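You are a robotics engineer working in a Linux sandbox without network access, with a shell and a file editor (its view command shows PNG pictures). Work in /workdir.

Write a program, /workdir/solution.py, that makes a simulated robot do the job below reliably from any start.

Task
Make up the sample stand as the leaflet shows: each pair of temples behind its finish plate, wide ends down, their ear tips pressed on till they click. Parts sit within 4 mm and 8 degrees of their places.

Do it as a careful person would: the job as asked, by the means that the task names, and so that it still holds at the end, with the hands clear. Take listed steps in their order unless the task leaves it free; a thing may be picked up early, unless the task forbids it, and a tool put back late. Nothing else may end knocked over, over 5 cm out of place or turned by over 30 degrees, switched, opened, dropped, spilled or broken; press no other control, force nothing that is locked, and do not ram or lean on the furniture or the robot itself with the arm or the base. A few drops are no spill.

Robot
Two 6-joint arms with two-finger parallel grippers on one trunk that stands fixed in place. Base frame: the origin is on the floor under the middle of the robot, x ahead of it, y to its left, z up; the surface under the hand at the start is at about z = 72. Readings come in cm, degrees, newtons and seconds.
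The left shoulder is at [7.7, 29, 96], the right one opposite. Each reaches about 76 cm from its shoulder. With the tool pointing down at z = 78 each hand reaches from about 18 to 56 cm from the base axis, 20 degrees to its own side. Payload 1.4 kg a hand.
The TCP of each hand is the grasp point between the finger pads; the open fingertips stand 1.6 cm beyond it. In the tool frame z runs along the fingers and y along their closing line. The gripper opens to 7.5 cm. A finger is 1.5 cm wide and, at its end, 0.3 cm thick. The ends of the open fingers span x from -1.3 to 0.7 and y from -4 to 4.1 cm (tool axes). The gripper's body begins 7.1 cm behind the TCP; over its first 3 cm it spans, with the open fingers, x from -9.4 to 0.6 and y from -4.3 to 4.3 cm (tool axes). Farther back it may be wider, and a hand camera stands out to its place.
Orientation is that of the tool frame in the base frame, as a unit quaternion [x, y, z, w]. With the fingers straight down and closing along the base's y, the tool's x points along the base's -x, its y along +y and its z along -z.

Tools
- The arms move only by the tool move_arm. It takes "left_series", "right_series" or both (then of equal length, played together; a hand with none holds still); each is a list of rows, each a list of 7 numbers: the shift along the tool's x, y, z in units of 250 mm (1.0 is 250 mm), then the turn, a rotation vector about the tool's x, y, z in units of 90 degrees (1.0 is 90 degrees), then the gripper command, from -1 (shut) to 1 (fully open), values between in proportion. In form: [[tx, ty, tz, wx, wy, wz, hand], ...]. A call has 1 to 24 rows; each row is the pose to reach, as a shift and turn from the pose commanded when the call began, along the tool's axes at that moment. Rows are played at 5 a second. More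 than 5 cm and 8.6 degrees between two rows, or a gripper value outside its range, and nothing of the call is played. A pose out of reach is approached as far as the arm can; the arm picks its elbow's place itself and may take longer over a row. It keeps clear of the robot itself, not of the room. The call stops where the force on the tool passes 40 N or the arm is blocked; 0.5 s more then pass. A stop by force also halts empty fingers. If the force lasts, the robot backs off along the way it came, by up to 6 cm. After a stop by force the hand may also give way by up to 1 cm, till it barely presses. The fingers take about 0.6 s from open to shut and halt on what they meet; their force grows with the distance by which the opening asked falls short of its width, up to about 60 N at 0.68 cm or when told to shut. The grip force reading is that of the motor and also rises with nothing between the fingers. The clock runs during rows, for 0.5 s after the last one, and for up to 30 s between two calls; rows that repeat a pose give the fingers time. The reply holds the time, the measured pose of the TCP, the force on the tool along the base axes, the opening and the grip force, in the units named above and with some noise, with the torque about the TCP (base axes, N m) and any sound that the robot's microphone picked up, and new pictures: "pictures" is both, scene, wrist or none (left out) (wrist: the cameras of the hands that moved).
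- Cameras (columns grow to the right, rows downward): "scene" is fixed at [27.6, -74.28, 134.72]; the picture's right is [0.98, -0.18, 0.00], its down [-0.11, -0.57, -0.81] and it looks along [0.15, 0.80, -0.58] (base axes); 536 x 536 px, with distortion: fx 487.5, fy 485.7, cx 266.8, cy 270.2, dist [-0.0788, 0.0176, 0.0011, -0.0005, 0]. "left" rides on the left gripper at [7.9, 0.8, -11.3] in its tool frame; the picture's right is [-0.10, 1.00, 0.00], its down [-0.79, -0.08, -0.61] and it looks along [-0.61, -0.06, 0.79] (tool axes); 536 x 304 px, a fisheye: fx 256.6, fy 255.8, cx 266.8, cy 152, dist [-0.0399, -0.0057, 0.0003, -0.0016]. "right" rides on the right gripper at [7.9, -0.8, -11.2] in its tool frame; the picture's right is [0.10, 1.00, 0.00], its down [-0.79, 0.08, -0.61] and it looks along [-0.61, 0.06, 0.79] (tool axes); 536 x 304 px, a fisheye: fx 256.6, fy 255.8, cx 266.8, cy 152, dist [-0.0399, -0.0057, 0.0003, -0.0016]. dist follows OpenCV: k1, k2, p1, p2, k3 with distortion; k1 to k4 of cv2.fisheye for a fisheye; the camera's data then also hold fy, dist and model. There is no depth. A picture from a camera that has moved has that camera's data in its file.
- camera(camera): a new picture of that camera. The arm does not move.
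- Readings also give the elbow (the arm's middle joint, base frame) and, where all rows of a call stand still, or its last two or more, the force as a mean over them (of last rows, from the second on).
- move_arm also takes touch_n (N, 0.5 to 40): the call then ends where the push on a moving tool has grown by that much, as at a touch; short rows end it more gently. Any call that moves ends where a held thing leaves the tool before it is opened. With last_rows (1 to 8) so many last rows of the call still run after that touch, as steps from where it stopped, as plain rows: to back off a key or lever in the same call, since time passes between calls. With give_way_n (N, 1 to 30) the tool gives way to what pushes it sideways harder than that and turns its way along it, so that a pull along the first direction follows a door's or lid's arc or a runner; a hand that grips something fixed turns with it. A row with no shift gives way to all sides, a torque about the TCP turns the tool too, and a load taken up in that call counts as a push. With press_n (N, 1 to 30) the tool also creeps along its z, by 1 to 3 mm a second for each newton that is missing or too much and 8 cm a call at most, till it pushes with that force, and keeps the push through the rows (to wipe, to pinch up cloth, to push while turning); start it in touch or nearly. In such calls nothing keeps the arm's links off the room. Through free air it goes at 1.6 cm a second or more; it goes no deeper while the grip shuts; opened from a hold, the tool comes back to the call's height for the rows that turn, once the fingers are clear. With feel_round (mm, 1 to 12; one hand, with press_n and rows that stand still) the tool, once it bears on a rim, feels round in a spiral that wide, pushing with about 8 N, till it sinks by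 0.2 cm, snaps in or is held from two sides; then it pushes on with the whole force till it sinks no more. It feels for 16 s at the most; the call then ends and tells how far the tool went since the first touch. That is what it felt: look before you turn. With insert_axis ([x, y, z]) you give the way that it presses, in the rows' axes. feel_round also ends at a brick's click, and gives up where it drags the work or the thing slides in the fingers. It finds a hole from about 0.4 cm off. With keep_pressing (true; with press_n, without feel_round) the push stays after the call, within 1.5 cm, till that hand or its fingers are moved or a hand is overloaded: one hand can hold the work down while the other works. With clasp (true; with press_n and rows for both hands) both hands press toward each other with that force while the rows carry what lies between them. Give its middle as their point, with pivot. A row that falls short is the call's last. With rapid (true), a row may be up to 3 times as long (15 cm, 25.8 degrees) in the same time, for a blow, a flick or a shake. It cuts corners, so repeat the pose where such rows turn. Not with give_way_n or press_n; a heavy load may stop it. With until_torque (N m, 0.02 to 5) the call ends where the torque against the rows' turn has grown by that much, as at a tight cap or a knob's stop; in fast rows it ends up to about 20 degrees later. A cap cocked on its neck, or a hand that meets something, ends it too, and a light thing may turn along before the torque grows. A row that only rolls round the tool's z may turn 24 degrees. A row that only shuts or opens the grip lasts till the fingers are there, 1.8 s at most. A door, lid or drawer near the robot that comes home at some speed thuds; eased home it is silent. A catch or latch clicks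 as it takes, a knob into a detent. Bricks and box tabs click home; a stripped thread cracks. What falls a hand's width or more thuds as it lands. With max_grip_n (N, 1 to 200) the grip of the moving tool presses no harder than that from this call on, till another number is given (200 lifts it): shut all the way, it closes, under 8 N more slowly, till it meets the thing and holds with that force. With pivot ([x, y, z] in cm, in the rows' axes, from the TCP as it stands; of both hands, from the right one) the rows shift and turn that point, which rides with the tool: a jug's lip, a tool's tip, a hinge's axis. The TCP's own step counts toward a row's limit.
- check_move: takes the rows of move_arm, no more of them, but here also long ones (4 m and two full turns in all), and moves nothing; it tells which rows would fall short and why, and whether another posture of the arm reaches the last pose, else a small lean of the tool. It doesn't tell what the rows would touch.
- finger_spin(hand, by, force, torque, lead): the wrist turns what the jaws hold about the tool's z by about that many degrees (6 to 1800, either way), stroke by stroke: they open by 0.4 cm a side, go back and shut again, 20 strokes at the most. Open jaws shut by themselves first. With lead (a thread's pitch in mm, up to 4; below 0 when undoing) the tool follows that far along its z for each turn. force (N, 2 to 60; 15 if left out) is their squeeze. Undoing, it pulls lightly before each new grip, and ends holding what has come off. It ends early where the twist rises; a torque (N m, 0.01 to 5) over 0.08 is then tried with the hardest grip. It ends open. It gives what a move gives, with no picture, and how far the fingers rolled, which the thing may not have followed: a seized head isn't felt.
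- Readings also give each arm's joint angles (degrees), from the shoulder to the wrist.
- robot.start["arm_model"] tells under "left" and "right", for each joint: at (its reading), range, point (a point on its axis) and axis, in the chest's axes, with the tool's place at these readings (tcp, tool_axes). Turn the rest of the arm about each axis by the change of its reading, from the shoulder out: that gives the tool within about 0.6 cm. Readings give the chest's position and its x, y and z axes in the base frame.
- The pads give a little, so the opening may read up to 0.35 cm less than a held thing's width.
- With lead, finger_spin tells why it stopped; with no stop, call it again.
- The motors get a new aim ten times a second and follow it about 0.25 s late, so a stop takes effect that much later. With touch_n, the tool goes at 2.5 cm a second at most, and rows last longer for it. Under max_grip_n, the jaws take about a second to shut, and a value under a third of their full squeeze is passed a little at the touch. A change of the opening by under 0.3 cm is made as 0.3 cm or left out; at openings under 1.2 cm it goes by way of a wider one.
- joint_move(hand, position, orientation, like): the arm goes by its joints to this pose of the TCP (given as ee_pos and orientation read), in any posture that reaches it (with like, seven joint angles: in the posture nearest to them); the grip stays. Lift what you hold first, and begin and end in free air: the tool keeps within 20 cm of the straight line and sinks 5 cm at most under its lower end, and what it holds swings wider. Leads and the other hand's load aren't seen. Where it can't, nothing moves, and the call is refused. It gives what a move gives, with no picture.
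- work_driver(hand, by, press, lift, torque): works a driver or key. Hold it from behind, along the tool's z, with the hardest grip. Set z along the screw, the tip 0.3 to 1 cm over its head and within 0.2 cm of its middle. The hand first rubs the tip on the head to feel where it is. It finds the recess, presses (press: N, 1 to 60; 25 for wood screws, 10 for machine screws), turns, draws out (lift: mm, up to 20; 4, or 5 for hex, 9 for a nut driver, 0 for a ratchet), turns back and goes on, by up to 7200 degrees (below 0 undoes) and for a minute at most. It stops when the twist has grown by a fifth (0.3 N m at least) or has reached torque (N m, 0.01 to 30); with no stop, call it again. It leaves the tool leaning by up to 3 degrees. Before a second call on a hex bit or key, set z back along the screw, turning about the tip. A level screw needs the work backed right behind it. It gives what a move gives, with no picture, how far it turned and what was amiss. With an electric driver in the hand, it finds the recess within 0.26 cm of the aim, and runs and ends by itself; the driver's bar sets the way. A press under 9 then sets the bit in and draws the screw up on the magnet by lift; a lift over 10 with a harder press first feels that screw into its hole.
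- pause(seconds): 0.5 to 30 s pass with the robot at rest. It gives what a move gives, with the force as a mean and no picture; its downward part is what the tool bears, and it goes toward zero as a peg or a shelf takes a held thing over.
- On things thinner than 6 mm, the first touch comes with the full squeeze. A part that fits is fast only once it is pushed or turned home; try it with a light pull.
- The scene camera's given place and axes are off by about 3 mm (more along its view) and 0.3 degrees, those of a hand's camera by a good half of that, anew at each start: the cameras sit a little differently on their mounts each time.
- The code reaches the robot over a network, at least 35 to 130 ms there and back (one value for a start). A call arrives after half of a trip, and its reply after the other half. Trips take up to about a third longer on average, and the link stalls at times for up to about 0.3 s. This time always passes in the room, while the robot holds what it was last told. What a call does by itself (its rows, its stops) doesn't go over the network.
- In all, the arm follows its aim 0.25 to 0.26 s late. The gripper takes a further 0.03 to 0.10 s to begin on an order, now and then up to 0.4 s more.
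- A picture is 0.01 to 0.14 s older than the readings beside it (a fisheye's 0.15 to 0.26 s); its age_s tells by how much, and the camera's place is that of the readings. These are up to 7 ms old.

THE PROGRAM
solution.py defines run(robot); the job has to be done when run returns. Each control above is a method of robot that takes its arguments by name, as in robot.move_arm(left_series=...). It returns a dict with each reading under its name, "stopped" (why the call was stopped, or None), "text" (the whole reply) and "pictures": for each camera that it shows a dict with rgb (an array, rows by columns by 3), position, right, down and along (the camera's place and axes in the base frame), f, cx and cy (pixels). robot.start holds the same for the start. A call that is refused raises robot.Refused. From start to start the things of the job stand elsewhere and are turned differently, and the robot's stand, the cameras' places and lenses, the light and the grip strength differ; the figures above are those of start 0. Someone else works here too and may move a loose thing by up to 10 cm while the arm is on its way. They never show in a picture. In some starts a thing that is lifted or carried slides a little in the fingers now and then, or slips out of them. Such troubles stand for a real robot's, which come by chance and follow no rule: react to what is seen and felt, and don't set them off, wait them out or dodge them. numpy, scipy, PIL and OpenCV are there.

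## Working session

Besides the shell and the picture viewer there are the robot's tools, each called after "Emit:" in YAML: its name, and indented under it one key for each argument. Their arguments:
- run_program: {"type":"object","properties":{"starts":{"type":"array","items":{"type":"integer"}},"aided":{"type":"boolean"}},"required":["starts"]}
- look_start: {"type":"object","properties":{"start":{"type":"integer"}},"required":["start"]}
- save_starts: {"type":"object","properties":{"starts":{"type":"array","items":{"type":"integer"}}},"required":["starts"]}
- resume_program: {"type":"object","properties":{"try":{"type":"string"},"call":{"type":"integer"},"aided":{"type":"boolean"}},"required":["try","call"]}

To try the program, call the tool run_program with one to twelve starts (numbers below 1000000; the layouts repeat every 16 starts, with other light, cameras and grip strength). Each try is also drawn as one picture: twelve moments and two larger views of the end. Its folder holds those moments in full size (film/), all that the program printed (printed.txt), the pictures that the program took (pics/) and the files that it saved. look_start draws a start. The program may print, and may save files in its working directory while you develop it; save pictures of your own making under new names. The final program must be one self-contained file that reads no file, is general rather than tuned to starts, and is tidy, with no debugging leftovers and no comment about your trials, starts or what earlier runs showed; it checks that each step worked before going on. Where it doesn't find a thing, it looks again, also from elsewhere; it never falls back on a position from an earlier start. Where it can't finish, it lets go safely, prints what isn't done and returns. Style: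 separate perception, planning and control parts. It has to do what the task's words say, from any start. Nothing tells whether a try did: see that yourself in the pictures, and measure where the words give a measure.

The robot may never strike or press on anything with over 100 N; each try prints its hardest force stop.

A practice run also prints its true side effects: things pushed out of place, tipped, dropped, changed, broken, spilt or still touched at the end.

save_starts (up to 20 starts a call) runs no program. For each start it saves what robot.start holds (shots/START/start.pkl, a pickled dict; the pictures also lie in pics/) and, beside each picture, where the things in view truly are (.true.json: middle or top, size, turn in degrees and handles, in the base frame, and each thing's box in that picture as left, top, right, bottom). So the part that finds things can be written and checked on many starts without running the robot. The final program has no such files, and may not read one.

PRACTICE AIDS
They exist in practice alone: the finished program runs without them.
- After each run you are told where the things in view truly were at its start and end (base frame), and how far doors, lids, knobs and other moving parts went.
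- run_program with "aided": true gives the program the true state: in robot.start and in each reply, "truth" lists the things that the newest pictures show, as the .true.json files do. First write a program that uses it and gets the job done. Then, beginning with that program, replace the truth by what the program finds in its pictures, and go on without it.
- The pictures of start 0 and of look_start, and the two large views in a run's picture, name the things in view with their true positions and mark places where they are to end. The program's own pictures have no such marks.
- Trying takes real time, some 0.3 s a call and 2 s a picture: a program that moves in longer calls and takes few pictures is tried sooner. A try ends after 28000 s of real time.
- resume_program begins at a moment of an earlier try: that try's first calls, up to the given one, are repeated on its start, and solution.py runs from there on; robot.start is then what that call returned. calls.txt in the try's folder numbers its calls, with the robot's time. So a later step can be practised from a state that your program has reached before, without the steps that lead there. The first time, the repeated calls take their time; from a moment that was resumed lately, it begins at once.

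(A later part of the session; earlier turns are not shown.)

Emit:
run_program:
  starts: [212,213,214,215,216,217,218,219,220,221,222,223]
  aided: false

```text
start 212: the program ran to its end; ended at 2379 s after 1638 calls; force stops 0; side effects: none; picture: runs/042_start212/film.png
truly, at the start (base frame, cm): sample stand middle [52.0, -3.5, 73.9], turned -103.0 degrees; gold finish plate middle [63.9, -25.4, 74.8], turned -84.0 degrees; gold temple middle [49.7, 21.9, 78.4], turned -121.0 degrees; gold temple middle [44.6, 21.2, 78.4], turned -121.0 degrees; nickel finish plate middle [59.9, -25.9, 74.8], turned -84.0 degrees; nickel temple middle [48.2, 26.5, 78.4], turned -121.0 degrees; nickel temple middle [46.4, 16.4, 78.4], turned -121.0 degrees; copper finish plate middle [64.5, -30.8, 74.8], turned -84.0 degrees; copper temple middle [42.9, 18.5, 78.4], turned -121.0 degrees; copper temple middle [51.4, 24.6, 78.4], turned -121.0 degrees; black finish plate middle [60.5, -31.2, 74.8], turned -84.0 degrees; black temple middle [48.0, 19.1, 78.4], turned -121.0 degrees; black temple middle [46.6, 23.8, 78.4], turned -121.0 degrees; brown ear tip middle [42.3, -26.9, 76.0], turned -113.0 degrees; brown ear tip middle [44.7, -31.4, 76.0], turned -113.0 degrees; blue ear tip middle [47.2, -25.5, 76.0], turned -113.0 degrees
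truly, at the end (base frame, cm): sample stand middle [52.0, -3.5, 73.9], turned -103.0 degrees; gold finish plate middle [51.9, 7.7, 75.6], turned -103.0 degrees; gold temple middle [57.2, 8.1, 79.2], turned -103.0 degrees; gold temple middle [56.7, 4.9, 79.2], turned -105.0 degrees; nickel finish plate middle [50.3, 0.7, 75.6], turned -103.0 degrees; nickel temple middle [55.0, -2.1, 79.2], turned -102.0 degrees; nickel temple middle [55.6, 1.1, 79.2], turned -102.0 degrees; copper finish plate middle [48.7, -6.4, 75.6], turned -103.0 degrees; copper temple middle [54.1, -6.0, 79.2], turned -103.0 degrees; copper temple middle [53.4, -9.1, 79.2], turned -103.0 degrees; black finish plate middle [47.1, -13.5, 75.6], turned -104.0 degrees; black temple middle [52.5, -13.0, 79.2], turned -103.0 degrees; black temple middle [51.8, -16.1, 79.2], turned -102.0 degrees; brown ear tip middle [57.2, 8.1, 84.4], turned -103.0 degrees; brown ear tip middle [56.8, 4.9, 84.4], turned -104.0 degrees; blue ear tip middle [54.9, -2.0, 84.4], turned -102.0 degrees
Trying again: the blue ear tip went past its temple
Trying again: the blue ear tip went past its temple
Trying again: the blue ear tip did not go in

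start 213: the program ran to its end; ended at 1870 s after 1113 calls; force stops 0; side effects: none; picture: runs/042_start213/film.png
truly, at the start (base frame, cm): sample stand middle [64.0, 3.4, 73.9], turned -85.0 degrees; gold finish plate middle [69.2, -20.5, 74.8], turned -115.0 degrees; gold temple middle [50.4, 22.3, 78.4], turned -75.0 degrees; gold temple middle [47.4, 18.1, 78.4], turned -75.0 degrees; nickel finish plate middle [65.6, -18.8, 74.8], turned -115.0 degrees; nickel temple middle [46.0, 24.4, 78.4], turned -75.0 degrees; nickel temple middle [52.1, 16.1, 78.4], turned -75.0 degrees; copper finish plate middle [66.9, -25.3, 74.8], turned -115.0 degrees; copper temple middle [48.2, 15.1, 78.4], turned -75.0 degrees; copper temple middle [49.5, 25.4, 78.4], turned -75.0 degrees; black finish plate middle [63.3, -23.6, 74.8], turned -115.0 degrees; black temple middle [51.2, 19.2, 78.4], turned -75.0 degrees; black temple middle [46.9, 21.3, 78.4], turned -75.0 degrees; brown ear tip middle [42.6, -16.8, 76.0], turned -98.0 degrees; brown ear tip middle [46.1, -20.5, 76.0], turned -98.0 degrees; blue ear tip middle [47.0, -14.2, 76.0], turned -98.0 degrees
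truly, at the end (base frame, cm): sample stand middle [56.6, -3.7, 73.9], turned -92.0 degrees; gold finish plate middle [69.0, -20.4, 74.8], turned -115.0 degrees; gold temple middle [59.8, 8.6, 79.2], turned -92.0 degrees; gold temple middle [59.8, 5.4, 79.2], turned -92.0 degrees; nickel finish plate middle [65.6, -18.8, 74.8], turned -115.0 degrees; nickel temple middle [59.5, -1.8, 79.2], turned -92.0 degrees; nickel temple middle [59.7, 1.4, 79.2], turned -92.0 degrees; copper finish plate middle [66.7, -25.2, 74.8], turned -115.0 degrees; copper temple middle [59.3, -9.0, 79.2], turned -92.0 degrees; copper temple middle [59.2, -5.8, 79.2], turned -92.0 degrees; black finish plate middle [63.3, -23.6, 74.8], turned -115.0 degrees; black temple middle [58.9, -13.0, 79.2], turned -92.0 degrees; black temple middle [58.7, -16.0, 79.2], turned -92.0 degrees; brown ear tip middle [60.0, 8.6, 84.4], turned -92.0 degrees; brown ear tip middle [60.1, 5.4, 84.4], turned -92.0 degrees; blue ear tip middle [59.9, 1.4, 84.4], turned -92.0 degrees
Trying again: the stand does not follow the fingers
Trying again: the stand does not follow the fingers
Trying again: the stand does not follow the fingers
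Trying again: the stand does not follow the fingers
Trying again: the right hand does not reach that far
Trying again: the gold plate is not to be seen where it should be
Trying again: the gold plate is not to be seen where it should be
Trying again: the gold plate is not to be seen where it should be
Trying again: the right hand does not reach that far
Trying again: the gold plate is not to be seen where it should be
Trying again: the gold plate is not to be seen where it should be
Trying again: the gold plate is not to be seen where it should be
Trying again: the gold plate is not to be seen where it should be
Trying again: the gold plate is not to be seen where it should be
Trying again: the gold plate is not to be seen where it should be
Trying again: the plate rack is not where it was
Trying again: the gold plate is not to be seen where it should be
Trying again: the right hand does not reach that far
Giving up: too many attempts failed
Not done: gold plate, nickel plate, copper plate, black plate, the final check

start 214: the program ran to its end; ended at 2356 s after 1494 calls; force stops 0; side effects: none; picture: runs/042_start214/film.png
truly, at the start (base frame, cm): sample stand middle [41.4, 1.5, 73.9], turned 163.0 degrees; gold finish plate middle [53.1, -15.8, 74.8], turned -90.0 degrees; gold temple middle [51.1, 25.8, 78.4], turned -94.0 degrees; gold temple middle [46.9, 22.8, 78.4], turned -94.0 degrees; nickel finish plate middle [49.1, -15.8, 74.8], turned -90.0 degrees; nickel temple middle [47.7, 29.2, 78.4], turned -94.0 degrees; nickel temple middle [50.7, 19.4, 78.4], turned -94.0 degrees; copper finish plate middle [53.1, -21.2, 74.8], turned -90.0 degrees; copper temple middle [46.7, 19.6, 78.4], turned -94.0 degrees; copper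 temple middle [51.3, 29.0, 78.4], turned -94.0 degrees; black finish plate middle [49.1, -21.2, 74.8], turned -90.0 degrees; black temple middle [50.9, 22.6, 78.4], turned -94.0 degrees; black temple middle [47.5, 26.0, 78.4], turned -94.0 degrees; brown ear tip middle [35.3, -16.1, 76.0], turned -78.0 degrees; brown ear tip middle [39.9, -18.4, 76.0], turned -78.0 degrees; blue ear tip middle [38.5, -12.2, 76.0], turned -78.0 degrees
truly, at the end (base frame, cm): sample stand middle [38.2, 9.3, 73.9], turned -87.0 degrees; gold finish plate middle [35.0, 20.0, 75.6], turned -87.0 degrees; gold temple middle [39.9, 21.9, 79.2], turned -87.0 degrees; gold temple middle [40.1, 18.6, 79.2], turned -87.0 degrees; nickel finish plate middle [35.4, 12.7, 75.6], turned -86.0 degrees; nickel temple middle [40.8, 11.5, 79.2], turned -87.0 degrees; nickel temple middle [40.6, 14.7, 79.2], turned -87.0 degrees; copper finish plate middle [35.8, 5.6, 75.6], turned -87.0 degrees; copper temple middle [40.8, 7.5, 79.2], turned -87.0 degrees; copper temple middle [41.0, 4.3, 79.2], turned -87.0 degrees; black finish plate middle [36.2, -1.6, 75.6], turned -87.0 degrees; black temple middle [41.2, 0.3, 79.2], turned -87.0 degrees; black temple middle [41.5, -2.9, 79.2], turned -87.0 degrees; brown ear tip middle [39.8, 21.9, 84.4], turned -87.0 degrees; brown ear tip middle [40.0, 18.6, 84.4], turned -87.0 degrees; blue ear tip middle [40.8, 14.7, 84.4], turned -87.0 degrees

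start 215: the program ran to its end; ended at 2355 s after 1603 calls; force stops 0; side effects: none; picture: runs/042_start215/film.png
truly, at the start (base frame, cm): sample stand middle [61.1, 1.8, 73.9], turned -89.0 degrees; gold finish plate middle [63.3, -20.2, 74.8], turned -73.0 degrees; gold temple middle [43.8, 28.3, 78.4], turned -93.0 degrees; gold temple middle [39.6, 25.3, 78.4], turned -93.0 degrees; nickel finish plate middle [59.5, -21.4, 74.8], turned -73.0 degrees; nickel temple middle [40.3, 31.6, 78.4], turned -93.0 degrees; nickel temple middle [43.5, 21.9, 78.4], turned -93.0 degrees; copper finish plate middle [64.8, -25.4, 74.8], turned -73.0 degrees; copper temple middle [39.5, 22.1, 78.4], turned -93.0 degrees; copper temple middle [44.0, 31.5, 78.4], turned -93.0 degrees; black finish plate middle [61.0, -26.6, 74.8], turned -73.0 degrees; black temple middle [43.6, 25.1, 78.4], turned -93.0 degrees; black temple middle [40.2, 28.4, 78.4], turned -93.0 degrees; brown ear tip middle [47.6, -11.0, 76.0], turned -95.0 degrees; brown ear tip middle [51.3, -14.5, 76.0], turned -95.0 degrees; blue ear tip middle [51.9, -8.1, 76.0], turned -95.0 degrees
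truly, at the end (base frame, cm): sample stand middle [58.2, 15.4, 73.9], turned -91.0 degrees; gold finish plate middle [55.9, 26.3, 75.6], turned -91.0 degrees; gold temple middle [60.9, 27.8, 79.2], turned -88.0 degrees; gold temple middle [60.9, 24.6, 79.2], turned -94.0 degrees; nickel finish plate middle [55.7, 19.1, 75.6], turned -91.0 degrees; nickel temple middle [61.1, 20.5, 79.2], turned -94.0 degrees; nickel temple middle [61.0, 17.3, 79.2], turned -91.0 degrees; copper finish plate middle [55.5, 11.9, 75.6], turned -91.0 degrees; copper temple middle [60.7, 13.4, 79.2], turned -91.0 degrees; black finish plate middle [55.4, 4.7, 75.6], turned -91.0 degrees; black temple middle [60.6, 6.2, 79.2], turned -90.0 degrees; black temple middle [60.5, 3.0, 79.2], turned -93.0 degrees; brown ear tip middle [60.8, 27.8, 84.4], turned -88.0 degrees; brown ear tip middle [60.7, 24.6, 84.4], turned -94.0 degrees; blue ear tip middle [61.2, 20.5, 84.4], turned -94.0 degrees; blue ear tip middle [61.1, 17.3, 84.4], turned -91.0 degrees
Trying again: the stand is not where it was
Trying again: the brown ear tip went past its temple

start 216: the program ran to its end; ended at 2921 s after 1980 calls; force stops 0; side effects: none; picture: runs/042_start216/film.png
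truly, at the start (base frame, cm): sample stand middle [63.2, -2.8, 73.9], turned -85.0 degrees; gold finish plate middle [66.8, -26.3, 74.8], turned -71.0 degrees; gold temple middle [51.5, 22.8, 78.4], turned -86.0 degrees; gold temple middle [47.7, 19.4, 78.4], turned -86.0 degrees; nickel finish plate middle [63.1, -27.7, 74.8], turned -71.0 degrees; nickel temple middle [47.7, 25.8, 78.4], turned -86.0 degrees; nickel temple middle [51.9, 16.4, 78.4], turned -86.0 degrees; copper finish plate middle [68.6, -31.4, 74.8], turned -71.0 degrees; copper temple middle [47.9, 16.2, 78.4], turned -86.0 degrees; copper temple middle [51.3, 26.0, 78.4], turned -86.0 degrees; black finish plate middle [64.9, -32.8, 74.8], turned -71.0 degrees; black temple middle [51.7, 19.6, 78.4], turned -86.0 degrees; black temple middle [47.9, 22.6, 78.4], turned -86.0 degrees; brown ear tip middle [45.4, -17.1, 76.0], turned -67.0 degrees; brown ear tip middle [50.4, -18.5, 76.0], turned -67.0 degrees; blue ear tip middle [47.9, -12.6, 76.0], turned -67.0 degrees
truly, at the end (base frame, cm): sample stand middle [56.8, -4.8, 73.9], turned -74.0 degrees; gold finish plate middle [51.4, 5.0, 75.6], turned -75.0 degrees; gold temple middle [55.9, 7.8, 79.2], turned -74.0 degrees; gold temple middle [57.0, 4.8, 79.2], turned -75.0 degrees; nickel finish plate middle [53.3, -2.0, 75.6], turned -75.0 degrees; nickel temple middle [58.6, -2.2, 79.2], turned -74.0 degrees; nickel temple middle [57.8, 0.9, 79.2], turned -74.0 degrees; copper finish plate middle [55.2, -9.0, 75.6], turned -75.0 degrees; copper temple middle [60.6, -9.1, 79.2], turned -71.0 degrees; copper temple middle [59.7, -6.0, 79.2], turned -71.0 degrees; black finish plate middle [57.2, -16.0, 75.6], turned -75.0 degrees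; black temple middle [62.5, -16.0, 79.2], turned -79.0 degrees; black temple middle [61.7, -13.0, 79.2], turned -74.0 degrees; brown ear tip middle [55.7, 7.8, 84.4], turned -74.0 degrees; brown ear tip middle [57.1, 4.9, 84.4], turned -75.0 degrees; blue ear tip middle [58.5, -2.2, 84.4], turned -74.0 degrees
Trying again: the gold plate is not to be seen where it should be
Trying again: the gold plate is not to be seen where it should be

start 217: the program ran to its end; ended at 2201 s after 1469 calls; force stops 0; side effects: none; picture: runs/042_start217/film.png
truly, at the start (base frame, cm): sample stand middle [51.6, 12.2, 73.9], turned 52.0 degrees; gold finish plate middle [64.5, -9.6, 74.8], turned -77.0 degrees; gold temple middle [59.8, 37.8, 78.4], turned -104.0 degrees; gold temple middle [55.1, 35.6, 78.4], turned -104.0 degrees; nickel finish plate middle [60.6, -10.5, 74.8], turned -77.0 degrees; nickel temple middle [57.0, 41.7, 78.4], turned -104.0 degrees; nickel temple middle [58.2, 31.5, 78.4], turned -104.0 degrees; copper finish plate middle [65.7, -14.9, 74.8], turned -77.0 degrees; copper temple middle [54.4, 32.5, 78.4], turned -104.0 degrees; copper temple middle [60.5, 40.9, 78.4], turned -104.0 degrees; black finish plate middle [61.8, -15.8, 74.8], turned -77.0 degrees; black temple middle [59.0, 34.6, 78.4], turned -104.0 degrees; black temple middle [56.2, 38.6, 78.4], turned -104.0 degrees; brown ear tip middle [44.9, -10.5, 76.0], turned -103.0 degrees; brown ear tip middle [48.1, -14.5, 76.0], turned -103.0 degrees; blue ear tip middle [49.5, -8.3, 76.0], turned -103.0 degrees
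truly, at the end (base frame, cm): sample stand middle [45.7, 13.5, 73.9], turned -86.0 degrees; gold finish plate middle [42.5, 24.1, 75.6], turned -86.0 degrees; gold temple middle [47.4, 26.0, 79.2], turned -86.0 degrees; gold temple middle [47.7, 22.8, 79.2], turned -86.0 degrees; nickel finish plate middle [43.0, 16.9, 75.6], turned -86.0 degrees; nickel temple middle [47.9, 18.8, 79.2], turned -86.0 degrees; nickel temple middle [48.1, 15.6, 79.2], turned -86.0 degrees; copper finish plate middle [43.4, 9.7, 75.6], turned -87.0 degrees; copper temple middle [48.3, 11.6, 79.2], turned -86.0 degrees; black finish plate middle [43.9, 2.6, 75.6], turned -87.0 degrees; brown ear tip middle [47.3, 26.0, 84.4], turned -86.0 degrees; brown ear tip middle [47.6, 22.8, 84.4], turned -86.0 degrees; blue ear tip middle [47.8, 18.8, 84.4], turned -86.0 degrees; blue ear tip middle [48.0, 15.6, 84.4], turned -86.0 degrees; green ear tip middle [48.2, 11.6, 84.4], turned -86.0 degrees; temple holder middle [57.6, 36.6, 73.6], turned -104.0 degrees
Trying again: the green ear tip did not go in
Trying again: the green ear tip went past its temple

start 218: the program ran to its end; ended at 1969 s after 1307 calls; force stops 0; side effects: none; picture: runs/042_start218/film.png
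truly, at the start (base frame, cm): sample stand middle [48.1, 7.1, 73.9], turned -47.0 degrees; gold finish plate middle [58.1, -13.7, 74.8], turned -88.0 degrees; gold temple middle [46.7, 32.1, 78.4], turned -106.0 degrees; nickel finish plate middle [54.1, -13.9, 74.8], turned -88.0 degrees; nickel temple middle [48.8, 38.2, 78.4], turned -106.0 degrees; nickel temple middle [49.7, 28.0, 78.4], turned -106.0 degrees; copper finish plate middle [58.2, -19.1, 74.8], turned -88.0 degrees; copper temple middle [45.8, 29.1, 78.4], turned -106.0 degrees; copper temple middle [52.3, 37.2, 78.4], turned -106.0 degrees; black finish plate middle [54.2, -19.3, 74.8], turned -88.0 degrees; black temple middle [47.9, 35.1, 78.4], turned -106.0 degrees; brown ear tip middle [39.1, -15.5, 76.0], turned -118.0 degrees; brown ear tip middle [41.2, -20.2, 76.0], turned -118.0 degrees; blue ear tip middle [44.2, -14.6, 76.0], turned -118.0 degrees; blue ear tip middle [36.1, -21.2, 76.0], turned -118.0 degrees; green ear tip middle [40.6, -12.7, 76.0], turned -118.0 degrees
truly, at the end (base frame, cm): sample stand middle [46.8, 6.6, 73.9], turned -88.0 degrees; gold finish plate middle [43.7, 17.3, 75.6], turned -88.0 degrees; gold temple middle [48.8, 19.1, 79.2], turned -88.0 degrees; gold temple middle [48.9, 15.9, 79.2], turned -88.0 degrees; nickel finish plate middle [44.0, 10.0, 75.6], turned -88.0 degrees; nickel temple middle [49.0, 11.9, 79.2], turned -88.0 degrees; nickel temple middle [49.4, 8.7, 79.2], turned -89.0 degrees; copper finish plate middle [44.3, 2.9, 75.6], turned -88.0 degrees; copper temple middle [49.3, 4.7, 79.2], turned -88.0 degrees; black finish plate middle [44.6, -4.3, 75.6], turned -88.0 degrees; black temple middle [49.7, -5.7, 79.2], turned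 -88.0 degrees; brown ear tip middle [48.8, 19.1, 84.4], turned -88.0 degrees; brown ear tip middle [48.8, 15.9, 84.4], turned -88.0 degrees; blue ear tip middle [49.0, 11.9, 84.4], turned -88.0 degrees; blue ear tip middle [49.5, 8.7, 84.4], turned -89.0 degrees; green ear tip middle [49.2, 4.7, 84.4], turned -88.0 degrees

start 219: the program ran to its end; ended at 2303 s after 1477 calls; force stops 0; side effects: none; picture: runs/042_start219/film.png
truly, at the start (base frame, cm): sample stand middle [43.9, -3.6, 73.9], turned -83.0 degrees; gold finish plate middle [48.1, -26.6, 74.8], turned -92.0 degrees; gold temple middle [40.4, 24.3, 78.4], turned -101.0 degrees; gold temple middle [35.9, 21.9, 78.4], turned -101.0 degrees; nickel finish plate middle [44.1, -26.5, 74.8], turned -92.0 degrees; nickel temple middle [37.5, 28.1, 78.4], turned -101.0 degrees; nickel temple middle [39.2, 18.0, 78.4], turned -101.0 degrees; copper finish plate middle [47.9, -32.0, 74.8], turned -92.0 degrees; copper temple middle [35.3, 18.7, 78.4], turned -101.0 degrees; copper temple middle [41.0, 27.4, 78.4], turned -101.0 degrees; black finish plate middle [43.9, -31.9, 74.8], turned -92.0 degrees; black temple middle [39.8, 21.1, 78.4], turned -101.0 degrees; black temple middle [36.9, 25.0, 78.4], turned -101.0 degrees; brown ear tip middle [25.8, -18.4, 76.0], turned -61.0 degrees; brown ear tip middle [30.8, -19.2, 76.0], turned -61.0 degrees; blue ear tip middle [27.7, -13.6, 76.0], turned -61.0 degrees
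truly, at the end (base frame, cm): sample stand middle [43.9, -3.6, 73.9], turned -83.0 degrees; gold finish plate middle [40.1, 6.7, 75.6], turned -83.0 degrees; gold temple middle [45.3, 5.8, 79.2], turned -83.0 degrees; gold temple middle [45.0, 8.9, 79.2], turned -83.0 degrees; nickel finish plate middle [40.9, -0.4, 75.6], turned -84.0 degrees; nickel temple middle [46.0, 1.8, 79.2], turned -83.0 degrees; nickel temple middle [46.2, -1.4, 79.2], turned -83.0 degrees; copper finish plate middle [41.8, -7.5, 75.6], turned -83.0 degrees; copper temple middle [46.7, -5.3, 79.2], turned -84.0 degrees; copper temple middle [47.0, -8.5, 79.2], turned -83.0 degrees; black finish plate middle [42.6, -14.7, 75.6], turned -84.0 degrees; black temple middle [48.1, -15.7, 79.2], turned -83.0 degrees; black temple middle [47.5, -12.5, 79.2], turned -83.0 degrees; brown ear tip middle [45.2, 5.8, 84.4], turned -84.0 degrees; brown ear tip middle [44.9, 8.9, 84.4], turned -83.0 degrees; blue ear tip middle [46.2, 1.8, 84.4], turned -83.0 degrees
Trying again: the blue ear tip went past its temple
Trying again: the blue ear tip went past its temple
Trying again: the gold plate did not go in
Trying again: the nickel plate did not go in

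start 220: the program ran to its end; ended at 2264 s after 1573 calls; force stops 0; side effects: none; picture: runs/042_start220/film.png
truly, at the start (base frame, cm): sample stand middle [53.0, 3.5, 73.9], turned -85.0 degrees; gold finish plate middle [61.3, -20.7, 74.8], turned -90.0 degrees; gold temple middle [41.9, 26.7, 78.4], turned -96.0 degrees; gold temple middle [37.6, 24.0, 78.4], turned -96.0 degrees; nickel finish plate middle [57.3, -20.7, 74.8], turned -90.0 degrees; nickel temple middle [38.6, 30.3, 78.4], turned -96.0 degrees; nickel temple middle [41.2, 20.3, 78.4], turned -96.0 degrees; copper finish plate middle [61.3, -26.1, 74.8], turned -90.0 degrees; copper temple middle [37.2, 20.8, 78.4], turned -96.0 degrees; copper temple middle [42.3, 29.9, 78.4], turned -96.0 degrees; black finish plate middle [57.3, -26.1, 74.8], turned -90.0 degrees; black temple middle [41.6, 23.5, 78.4], turned -96.0 degrees; black temple middle [38.3, 27.1, 78.4], turned -96.0 degrees; brown ear tip middle [44.1, -21.9, 76.0], turned -86.0 degrees; brown ear tip middle [48.3, -24.8, 76.0], turned -86.0 degrees; blue ear tip middle [47.8, -18.5, 76.0], turned -86.0 degrees
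truly, at the end (base frame, cm): sample stand middle [53.0, 3.5, 73.9], turned -85.0 degrees; gold finish plate middle [49.4, 14.1, 75.6], turned -86.0 degrees; gold temple middle [54.6, 12.9, 79.2], turned -85.0 degrees; gold temple middle [54.3, 16.1, 79.2], turned -86.0 degrees; nickel finish plate middle [50.0, 6.8, 75.6], turned -84.0 degrees; nickel temple middle [55.0, 8.9, 79.2], turned -85.0 degrees; nickel temple middle [55.5, 5.7, 79.2], turned -85.0 degrees; copper finish plate middle [50.7, -0.2, 75.6], turned -85.0 degrees; copper temple middle [55.6, 1.7, 79.2], turned -85.0 degrees; copper temple middle [55.9, -1.4, 79.2], turned -85.0 degrees; black finish plate middle [51.4, -7.4, 75.6], turned -86.0 degrees; black temple middle [56.3, -5.4, 79.2], turned -82.0 degrees; black temple middle [56.6, -8.6, 79.2], turned -85.0 degrees; brown ear tip middle [54.2, 16.0, 84.4], turned -86.0 degrees; brown ear tip middle [54.5, 12.9, 84.4], turned -85.0 degrees; blue ear tip middle [55.7, 5.8, 84.4], turned -85.0 degrees
Trying again: the brown ear tip went past its temple

start 221: the program ran to its end; ended at 2018 s after 1340 calls; force stops 0; side effects: none; picture: runs/042_start221/film.png
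truly, at the start (base frame, cm): sample stand middle [54.7, 11.6, 73.9], turned -107.0 degrees; gold finish plate middle [63.9, -10.0, 74.8], turned -98.0 degrees; gold temple middle [55.9, 37.0, 78.4], turned -91.0 degrees; gold temple middle [51.9, 33.9, 78.4], turned -91.0 degrees; nickel finish plate middle [59.9, -9.5, 74.8], turned -98.0 degrees; nickel temple middle [52.4, 40.3, 78.4], turned -91.0 degrees; nickel temple middle [55.8, 30.6, 78.4], turned -91.0 degrees; copper finish plate middle [63.2, -15.4, 74.8], turned -98.0 degrees; copper temple middle [51.8, 30.7, 78.4], turned -91.0 degrees; copper temple middle [56.0, 40.2, 78.4], turned -91.0 degrees; black finish plate middle [59.2, -14.8, 74.8], turned -98.0 degrees; black temple middle [55.9, 33.8, 78.4], turned -91.0 degrees; black temple middle [52.3, 37.1, 78.4], turned -91.0 degrees; brown ear tip middle [47.5, -13.2, 76.0], turned -97.0 degrees; brown ear tip middle [51.1, -16.8, 76.0], turned -97.0 degrees; blue ear tip middle [51.9, -10.4, 76.0], turned -97.0 degrees
truly, at the end (base frame, cm): sample stand middle [54.7, 11.6, 73.9], turned -107.0 degrees; gold finish plate middle [55.3, 22.8, 75.6], turned -106.0 degrees; gold temple middle [60.7, 22.8, 79.2], turned -104.0 degrees; gold temple middle [59.7, 19.7, 79.2], turned -107.0 degrees; nickel finish plate middle [53.2, 15.9, 75.6], turned -107.0 degrees; nickel temple middle [57.7, 12.8, 79.2], turned -107.0 degrees; nickel temple middle [58.8, 15.8, 79.2], turned -104.0 degrees; copper finish plate middle [51.2, 8.9, 75.6], turned -107.0 degrees; copper temple middle [56.5, 9.0, 79.2], turned -110.0 degrees; copper temple middle [55.6, 5.9, 79.2], turned -107.0 degrees; black finish plate middle [49.1, 2.0, 75.6], turned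 -107.0 degrees; black temple middle [54.4, 2.1, 79.2], turned -106.0 degrees; black temple middle [53.8, -0.9, 79.2], turned -107.0 degrees; brown ear tip middle [60.6, 22.8, 84.4], turned -104.0 degrees; brown ear tip middle [59.7, 19.7, 84.4], turned -107.0 degrees; blue ear tip middle [58.9, 15.8, 84.4], turned -104.0 degrees

start 222: the program ran to its end; ended at 2056 s after 1342 calls; force stops 0; side effects: none; picture: runs/042_start222/film.png
truly, at the start (base frame, cm): sample stand middle [50.3, 2.8, 73.9], turned -82.0 degrees; gold finish plate middle [58.2, -22.7, 74.8], turned -90.0 degrees; gold temple middle [53.9, 26.9, 78.4], turned -116.0 degrees; nickel finish plate middle [54.2, -22.7, 74.8], turned -90.0 degrees; nickel temple middle [57.1, 32.5, 78.4], turned -116.0 degrees; nickel temple middle [56.1, 22.2, 78.4], turned -116.0 degrees; copper finish plate middle [58.2, -28.1, 74.8], turned -90.0 degrees; copper temple middle [52.5, 24.0, 78.4], turned -116.0 degrees; black finish plate middle [54.2, -28.1, 74.8], turned -90.0 degrees; black temple middle [55.7, 29.6, 78.4], turned -116.0 degrees; brown ear tip middle [43.4, -22.2, 76.0], turned -99.0 degrees; brown ear tip middle [46.8, -26.0, 76.0], turned -99.0 degrees; blue ear tip middle [47.9, -19.7, 76.0], turned -99.0 degrees; blue ear tip middle [42.4, -28.5, 76.0], turned -99.0 degrees; green ear tip middle [43.9, -19.1, 76.0], turned -99.0 degrees; green ear tip middle [47.3, -22.9, 76.0], turned -99.0 degrees
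truly, at the end (base frame, cm): sample stand middle [50.3, 2.8, 73.9], turned -82.0 degrees; gold finish plate middle [46.2, 13.2, 75.6], turned -82.0 degrees; gold temple middle [51.0, 15.4, 79.2], turned -82.0 degrees; gold temple middle [51.4, 12.3, 79.2], turned -82.0 degrees; nickel finish plate middle [47.2, 6.0, 75.6], turned -82.0 degrees; nickel temple middle [52.5, 5.2, 79.2], turned -82.0 degrees; nickel temple middle [52.0, 8.3, 79.2], turned -82.0 degrees; copper finish plate middle [48.3, -1.2, 75.6], turned -82.0 degrees; copper temple middle [53.2, 1.2, 79.2], turned -83.0 degrees; copper temple middle [53.5, -2.0, 79.2], turned -82.0 degrees; black finish plate middle [49.3, -8.3, 75.6], turned -82.0 degrees; black temple middle [54.1, -5.9, 79.2], turned -81.0 degrees; black temple middle [54.6, -9.1, 79.2], turned -77.0 degrees; brown ear tip middle [50.8, 15.4, 84.4], turned -82.0 degrees; brown ear tip middle [51.4, 12.3, 84.4], turned -82.0 degrees; blue ear tip middle [51.8, 8.3, 84.4], turned -82.0 degrees

start 223: the program ran to its end; ended at 2481 s after 1570 calls; force stops 0; side effects: none; picture: runs/042_start223/film.png
truly, at the start (base frame, cm): sample stand middle [63.7, 2.1, 73.9], turned -93.0 degrees; gold finish plate middle [62.7, -20.1, 74.8], turned -102.0 degrees; gold temple middle [51.6, 25.5, 78.4], turned -83.0 degrees; nickel finish plate middle [58.8, -19.2, 74.8], turned -102.0 degrees; nickel temple middle [51.1, 31.9, 78.4], turned -83.0 degrees; nickel temple middle [55.9, 22.8, 78.4], turned -83.0 degrees; copper finish plate middle [61.6, -25.3, 74.8], turned -102.0 degrees; copper temple middle [52.0, 22.3, 78.4], turned -83.0 degrees; copper temple middle [54.8, 32.3, 78.4], turned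 -83.0 degrees; black finish plate middle [57.7, -24.5, 74.8], turned -102.0 degrees; black temple middle [55.5, 26.0, 78.4], turned -83.0 degrees; black temple middle [51.5, 28.7, 78.4], turned -83.0 degrees; brown ear tip middle [42.3, -18.8, 76.0], turned -95.0 degrees; brown ear tip middle [46.0, -22.4, 76.0], turned -95.0 degrees; blue ear tip middle [46.6, -16.0, 76.0], turned -95.0 degrees; blue ear tip middle [41.7, -25.2, 76.0], turned -95.0 degrees
truly, at the end (base frame, cm): sample stand middle [47.6, 3.0, 73.9], turned -91.0 degrees; gold finish plate middle [45.2, 13.9, 75.6], turned -92.0 degrees; gold temple middle [50.4, 15.4, 79.2], turned -91.0 degrees; gold temple middle [50.3, 12.0, 79.2], turned -92.0 degrees; nickel finish plate middle [45.1, 6.8, 75.6], turned -92.0 degrees; nickel temple middle [50.4, 5.0, 79.2], turned -92.0 degrees; nickel temple middle [50.2, 8.2, 79.2], turned -91.0 degrees; copper finish plate middle [45.0, -0.4, 75.6], turned -91.0 degrees; copper temple middle [50.1, 1.0, 79.2], turned -91.0 degrees; copper temple middle [50.0, -2.2, 79.2], turned -91.0 degrees; black finish plate middle [44.8, -7.6, 75.6], turned -92.0 degrees; black temple middle [49.9, -6.2, 79.2], turned -91.0 degrees; black temple middle [49.8, -9.4, 79.2], turned -91.0 degrees; brown ear tip middle [50.2, 15.4, 84.4], turned -92.0 degrees; brown ear tip middle [50.2, 11.8, 84.4], turned -92.0 degrees; blue ear tip middle [50.5, 5.0, 84.4], turned -92.0 degrees
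Trying again: the nickel temple went past its place
```

```bash
cd /workdir; cp solution.py dev/solution_042.py; cp -r src dev/src_042; ls runs/042_start213 runs/042_start213/film; ls runs/042_start213/pics | wc -l; ls runs/042_start213/pics | tail -8; tail -5 runs/042_start213/calls.txt | cut -c1-300
```

```text
runs/042_start213:
calls.txt
film
film.png
pics
printed.txt
solution.py

runs/042_start213/film:
00_0s.png
01_68s.png
02_117s.png
03_175s.png
04_276s.png
05_439s.png
06_676s.png
07_879s.png
08_1086s.png
09_1270s.png
10_1566s.png
11_1870s.png
770
981_right.json
981_right.png
983_right.json
983_right.png
990_right.json
990_right.png
995_right.json
995_right.png
1109 1858.3 s joint_move
1110 1861.8 s move_arm
1111 1864.4 s move_arm
1112 1865.1 s joint_move
1113 1870.4 s move_arm
```

View /workdir/runs/042_start213/film.png

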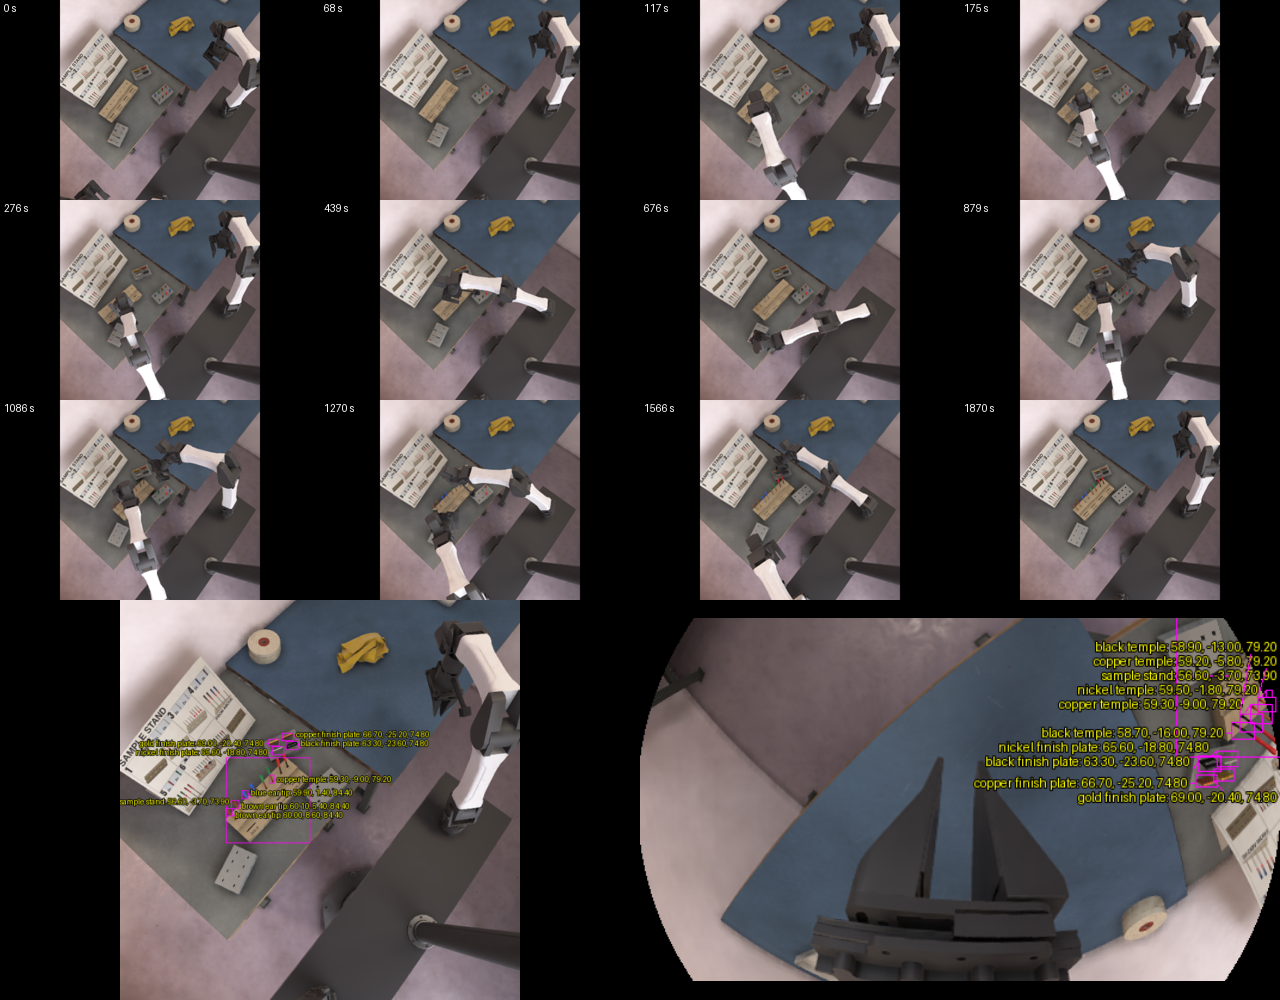

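```bash
cd /workdir; ls runs | tail -15; ls runs/042_start213 | head -20; wc -l src/* solution.py; cmp solution.py dev/solution_042.py && echo same
```

```text
041_start55
041_start56
041_start95
042_start212
042_start213
042_start214
042_start215
042_start216
042_start217
042_start218
042_start219
042_start220
042_start221
042_start222
042_start223
calls.txt
film
film.png
pics
printed.txt
solution.py
   151 src/10_geometry.py
   313 src/20_vision.py
   178 src/22_belief.py
   376 src/24_world.py
   198 src/26_search.py
   370 src/30_planning.py
   169 src/40_control.py
   390 src/50_hand.py
   253 src/60_job.py
  2398 solution.py
  4796 total
same
```

```bash
cd /workdir; cat runs/042_start213/printed.txt; cat runs/042_start216/printed.txt; ls runs/042_start213/film
```

```text
Trying again: the stand does not follow the fingers
Trying again: the stand does not follow the fingers
Trying again: the stand does not follow the fingers
Trying again: the stand does not follow the fingers
Trying again: the right hand does not reach that far
Trying again: the gold plate is not to be seen where it should be
Trying again: the gold plate is not to be seen where it should be
Trying again: the gold plate is not to be seen where it should be
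Trying again: the right hand does not reach that far
Trying again: the gold plate is not to be seen where it should be
Trying again: the gold plate is not to be seen where it should be
Trying again: the gold plate is not to be seen where it should be
Trying again: the gold plate is not to be seen where it should be
Trying again: the gold plate is not to be seen where it should be
Trying again: the gold plate is not to be seen where it should be
Trying again: the plate rack is not where it was
Trying again: the gold plate is not to be seen where it should be
Trying again: the right hand does not reach that far
Giving up: too many attempts failed
Not done: gold plate, nickel plate, copper plate, black plate, the final check
Trying again: the gold plate is not to be seen where it should be
Trying again: the gold plate is not to be seen where it should be
00_0s.png
01_68s.png
02_117s.png
03_175s.png
04_276s.png
05_439s.png
06_676s.png
07_879s.png
08_1086s.png
09_1270s.png
10_1566s.png
11_1870s.png
```

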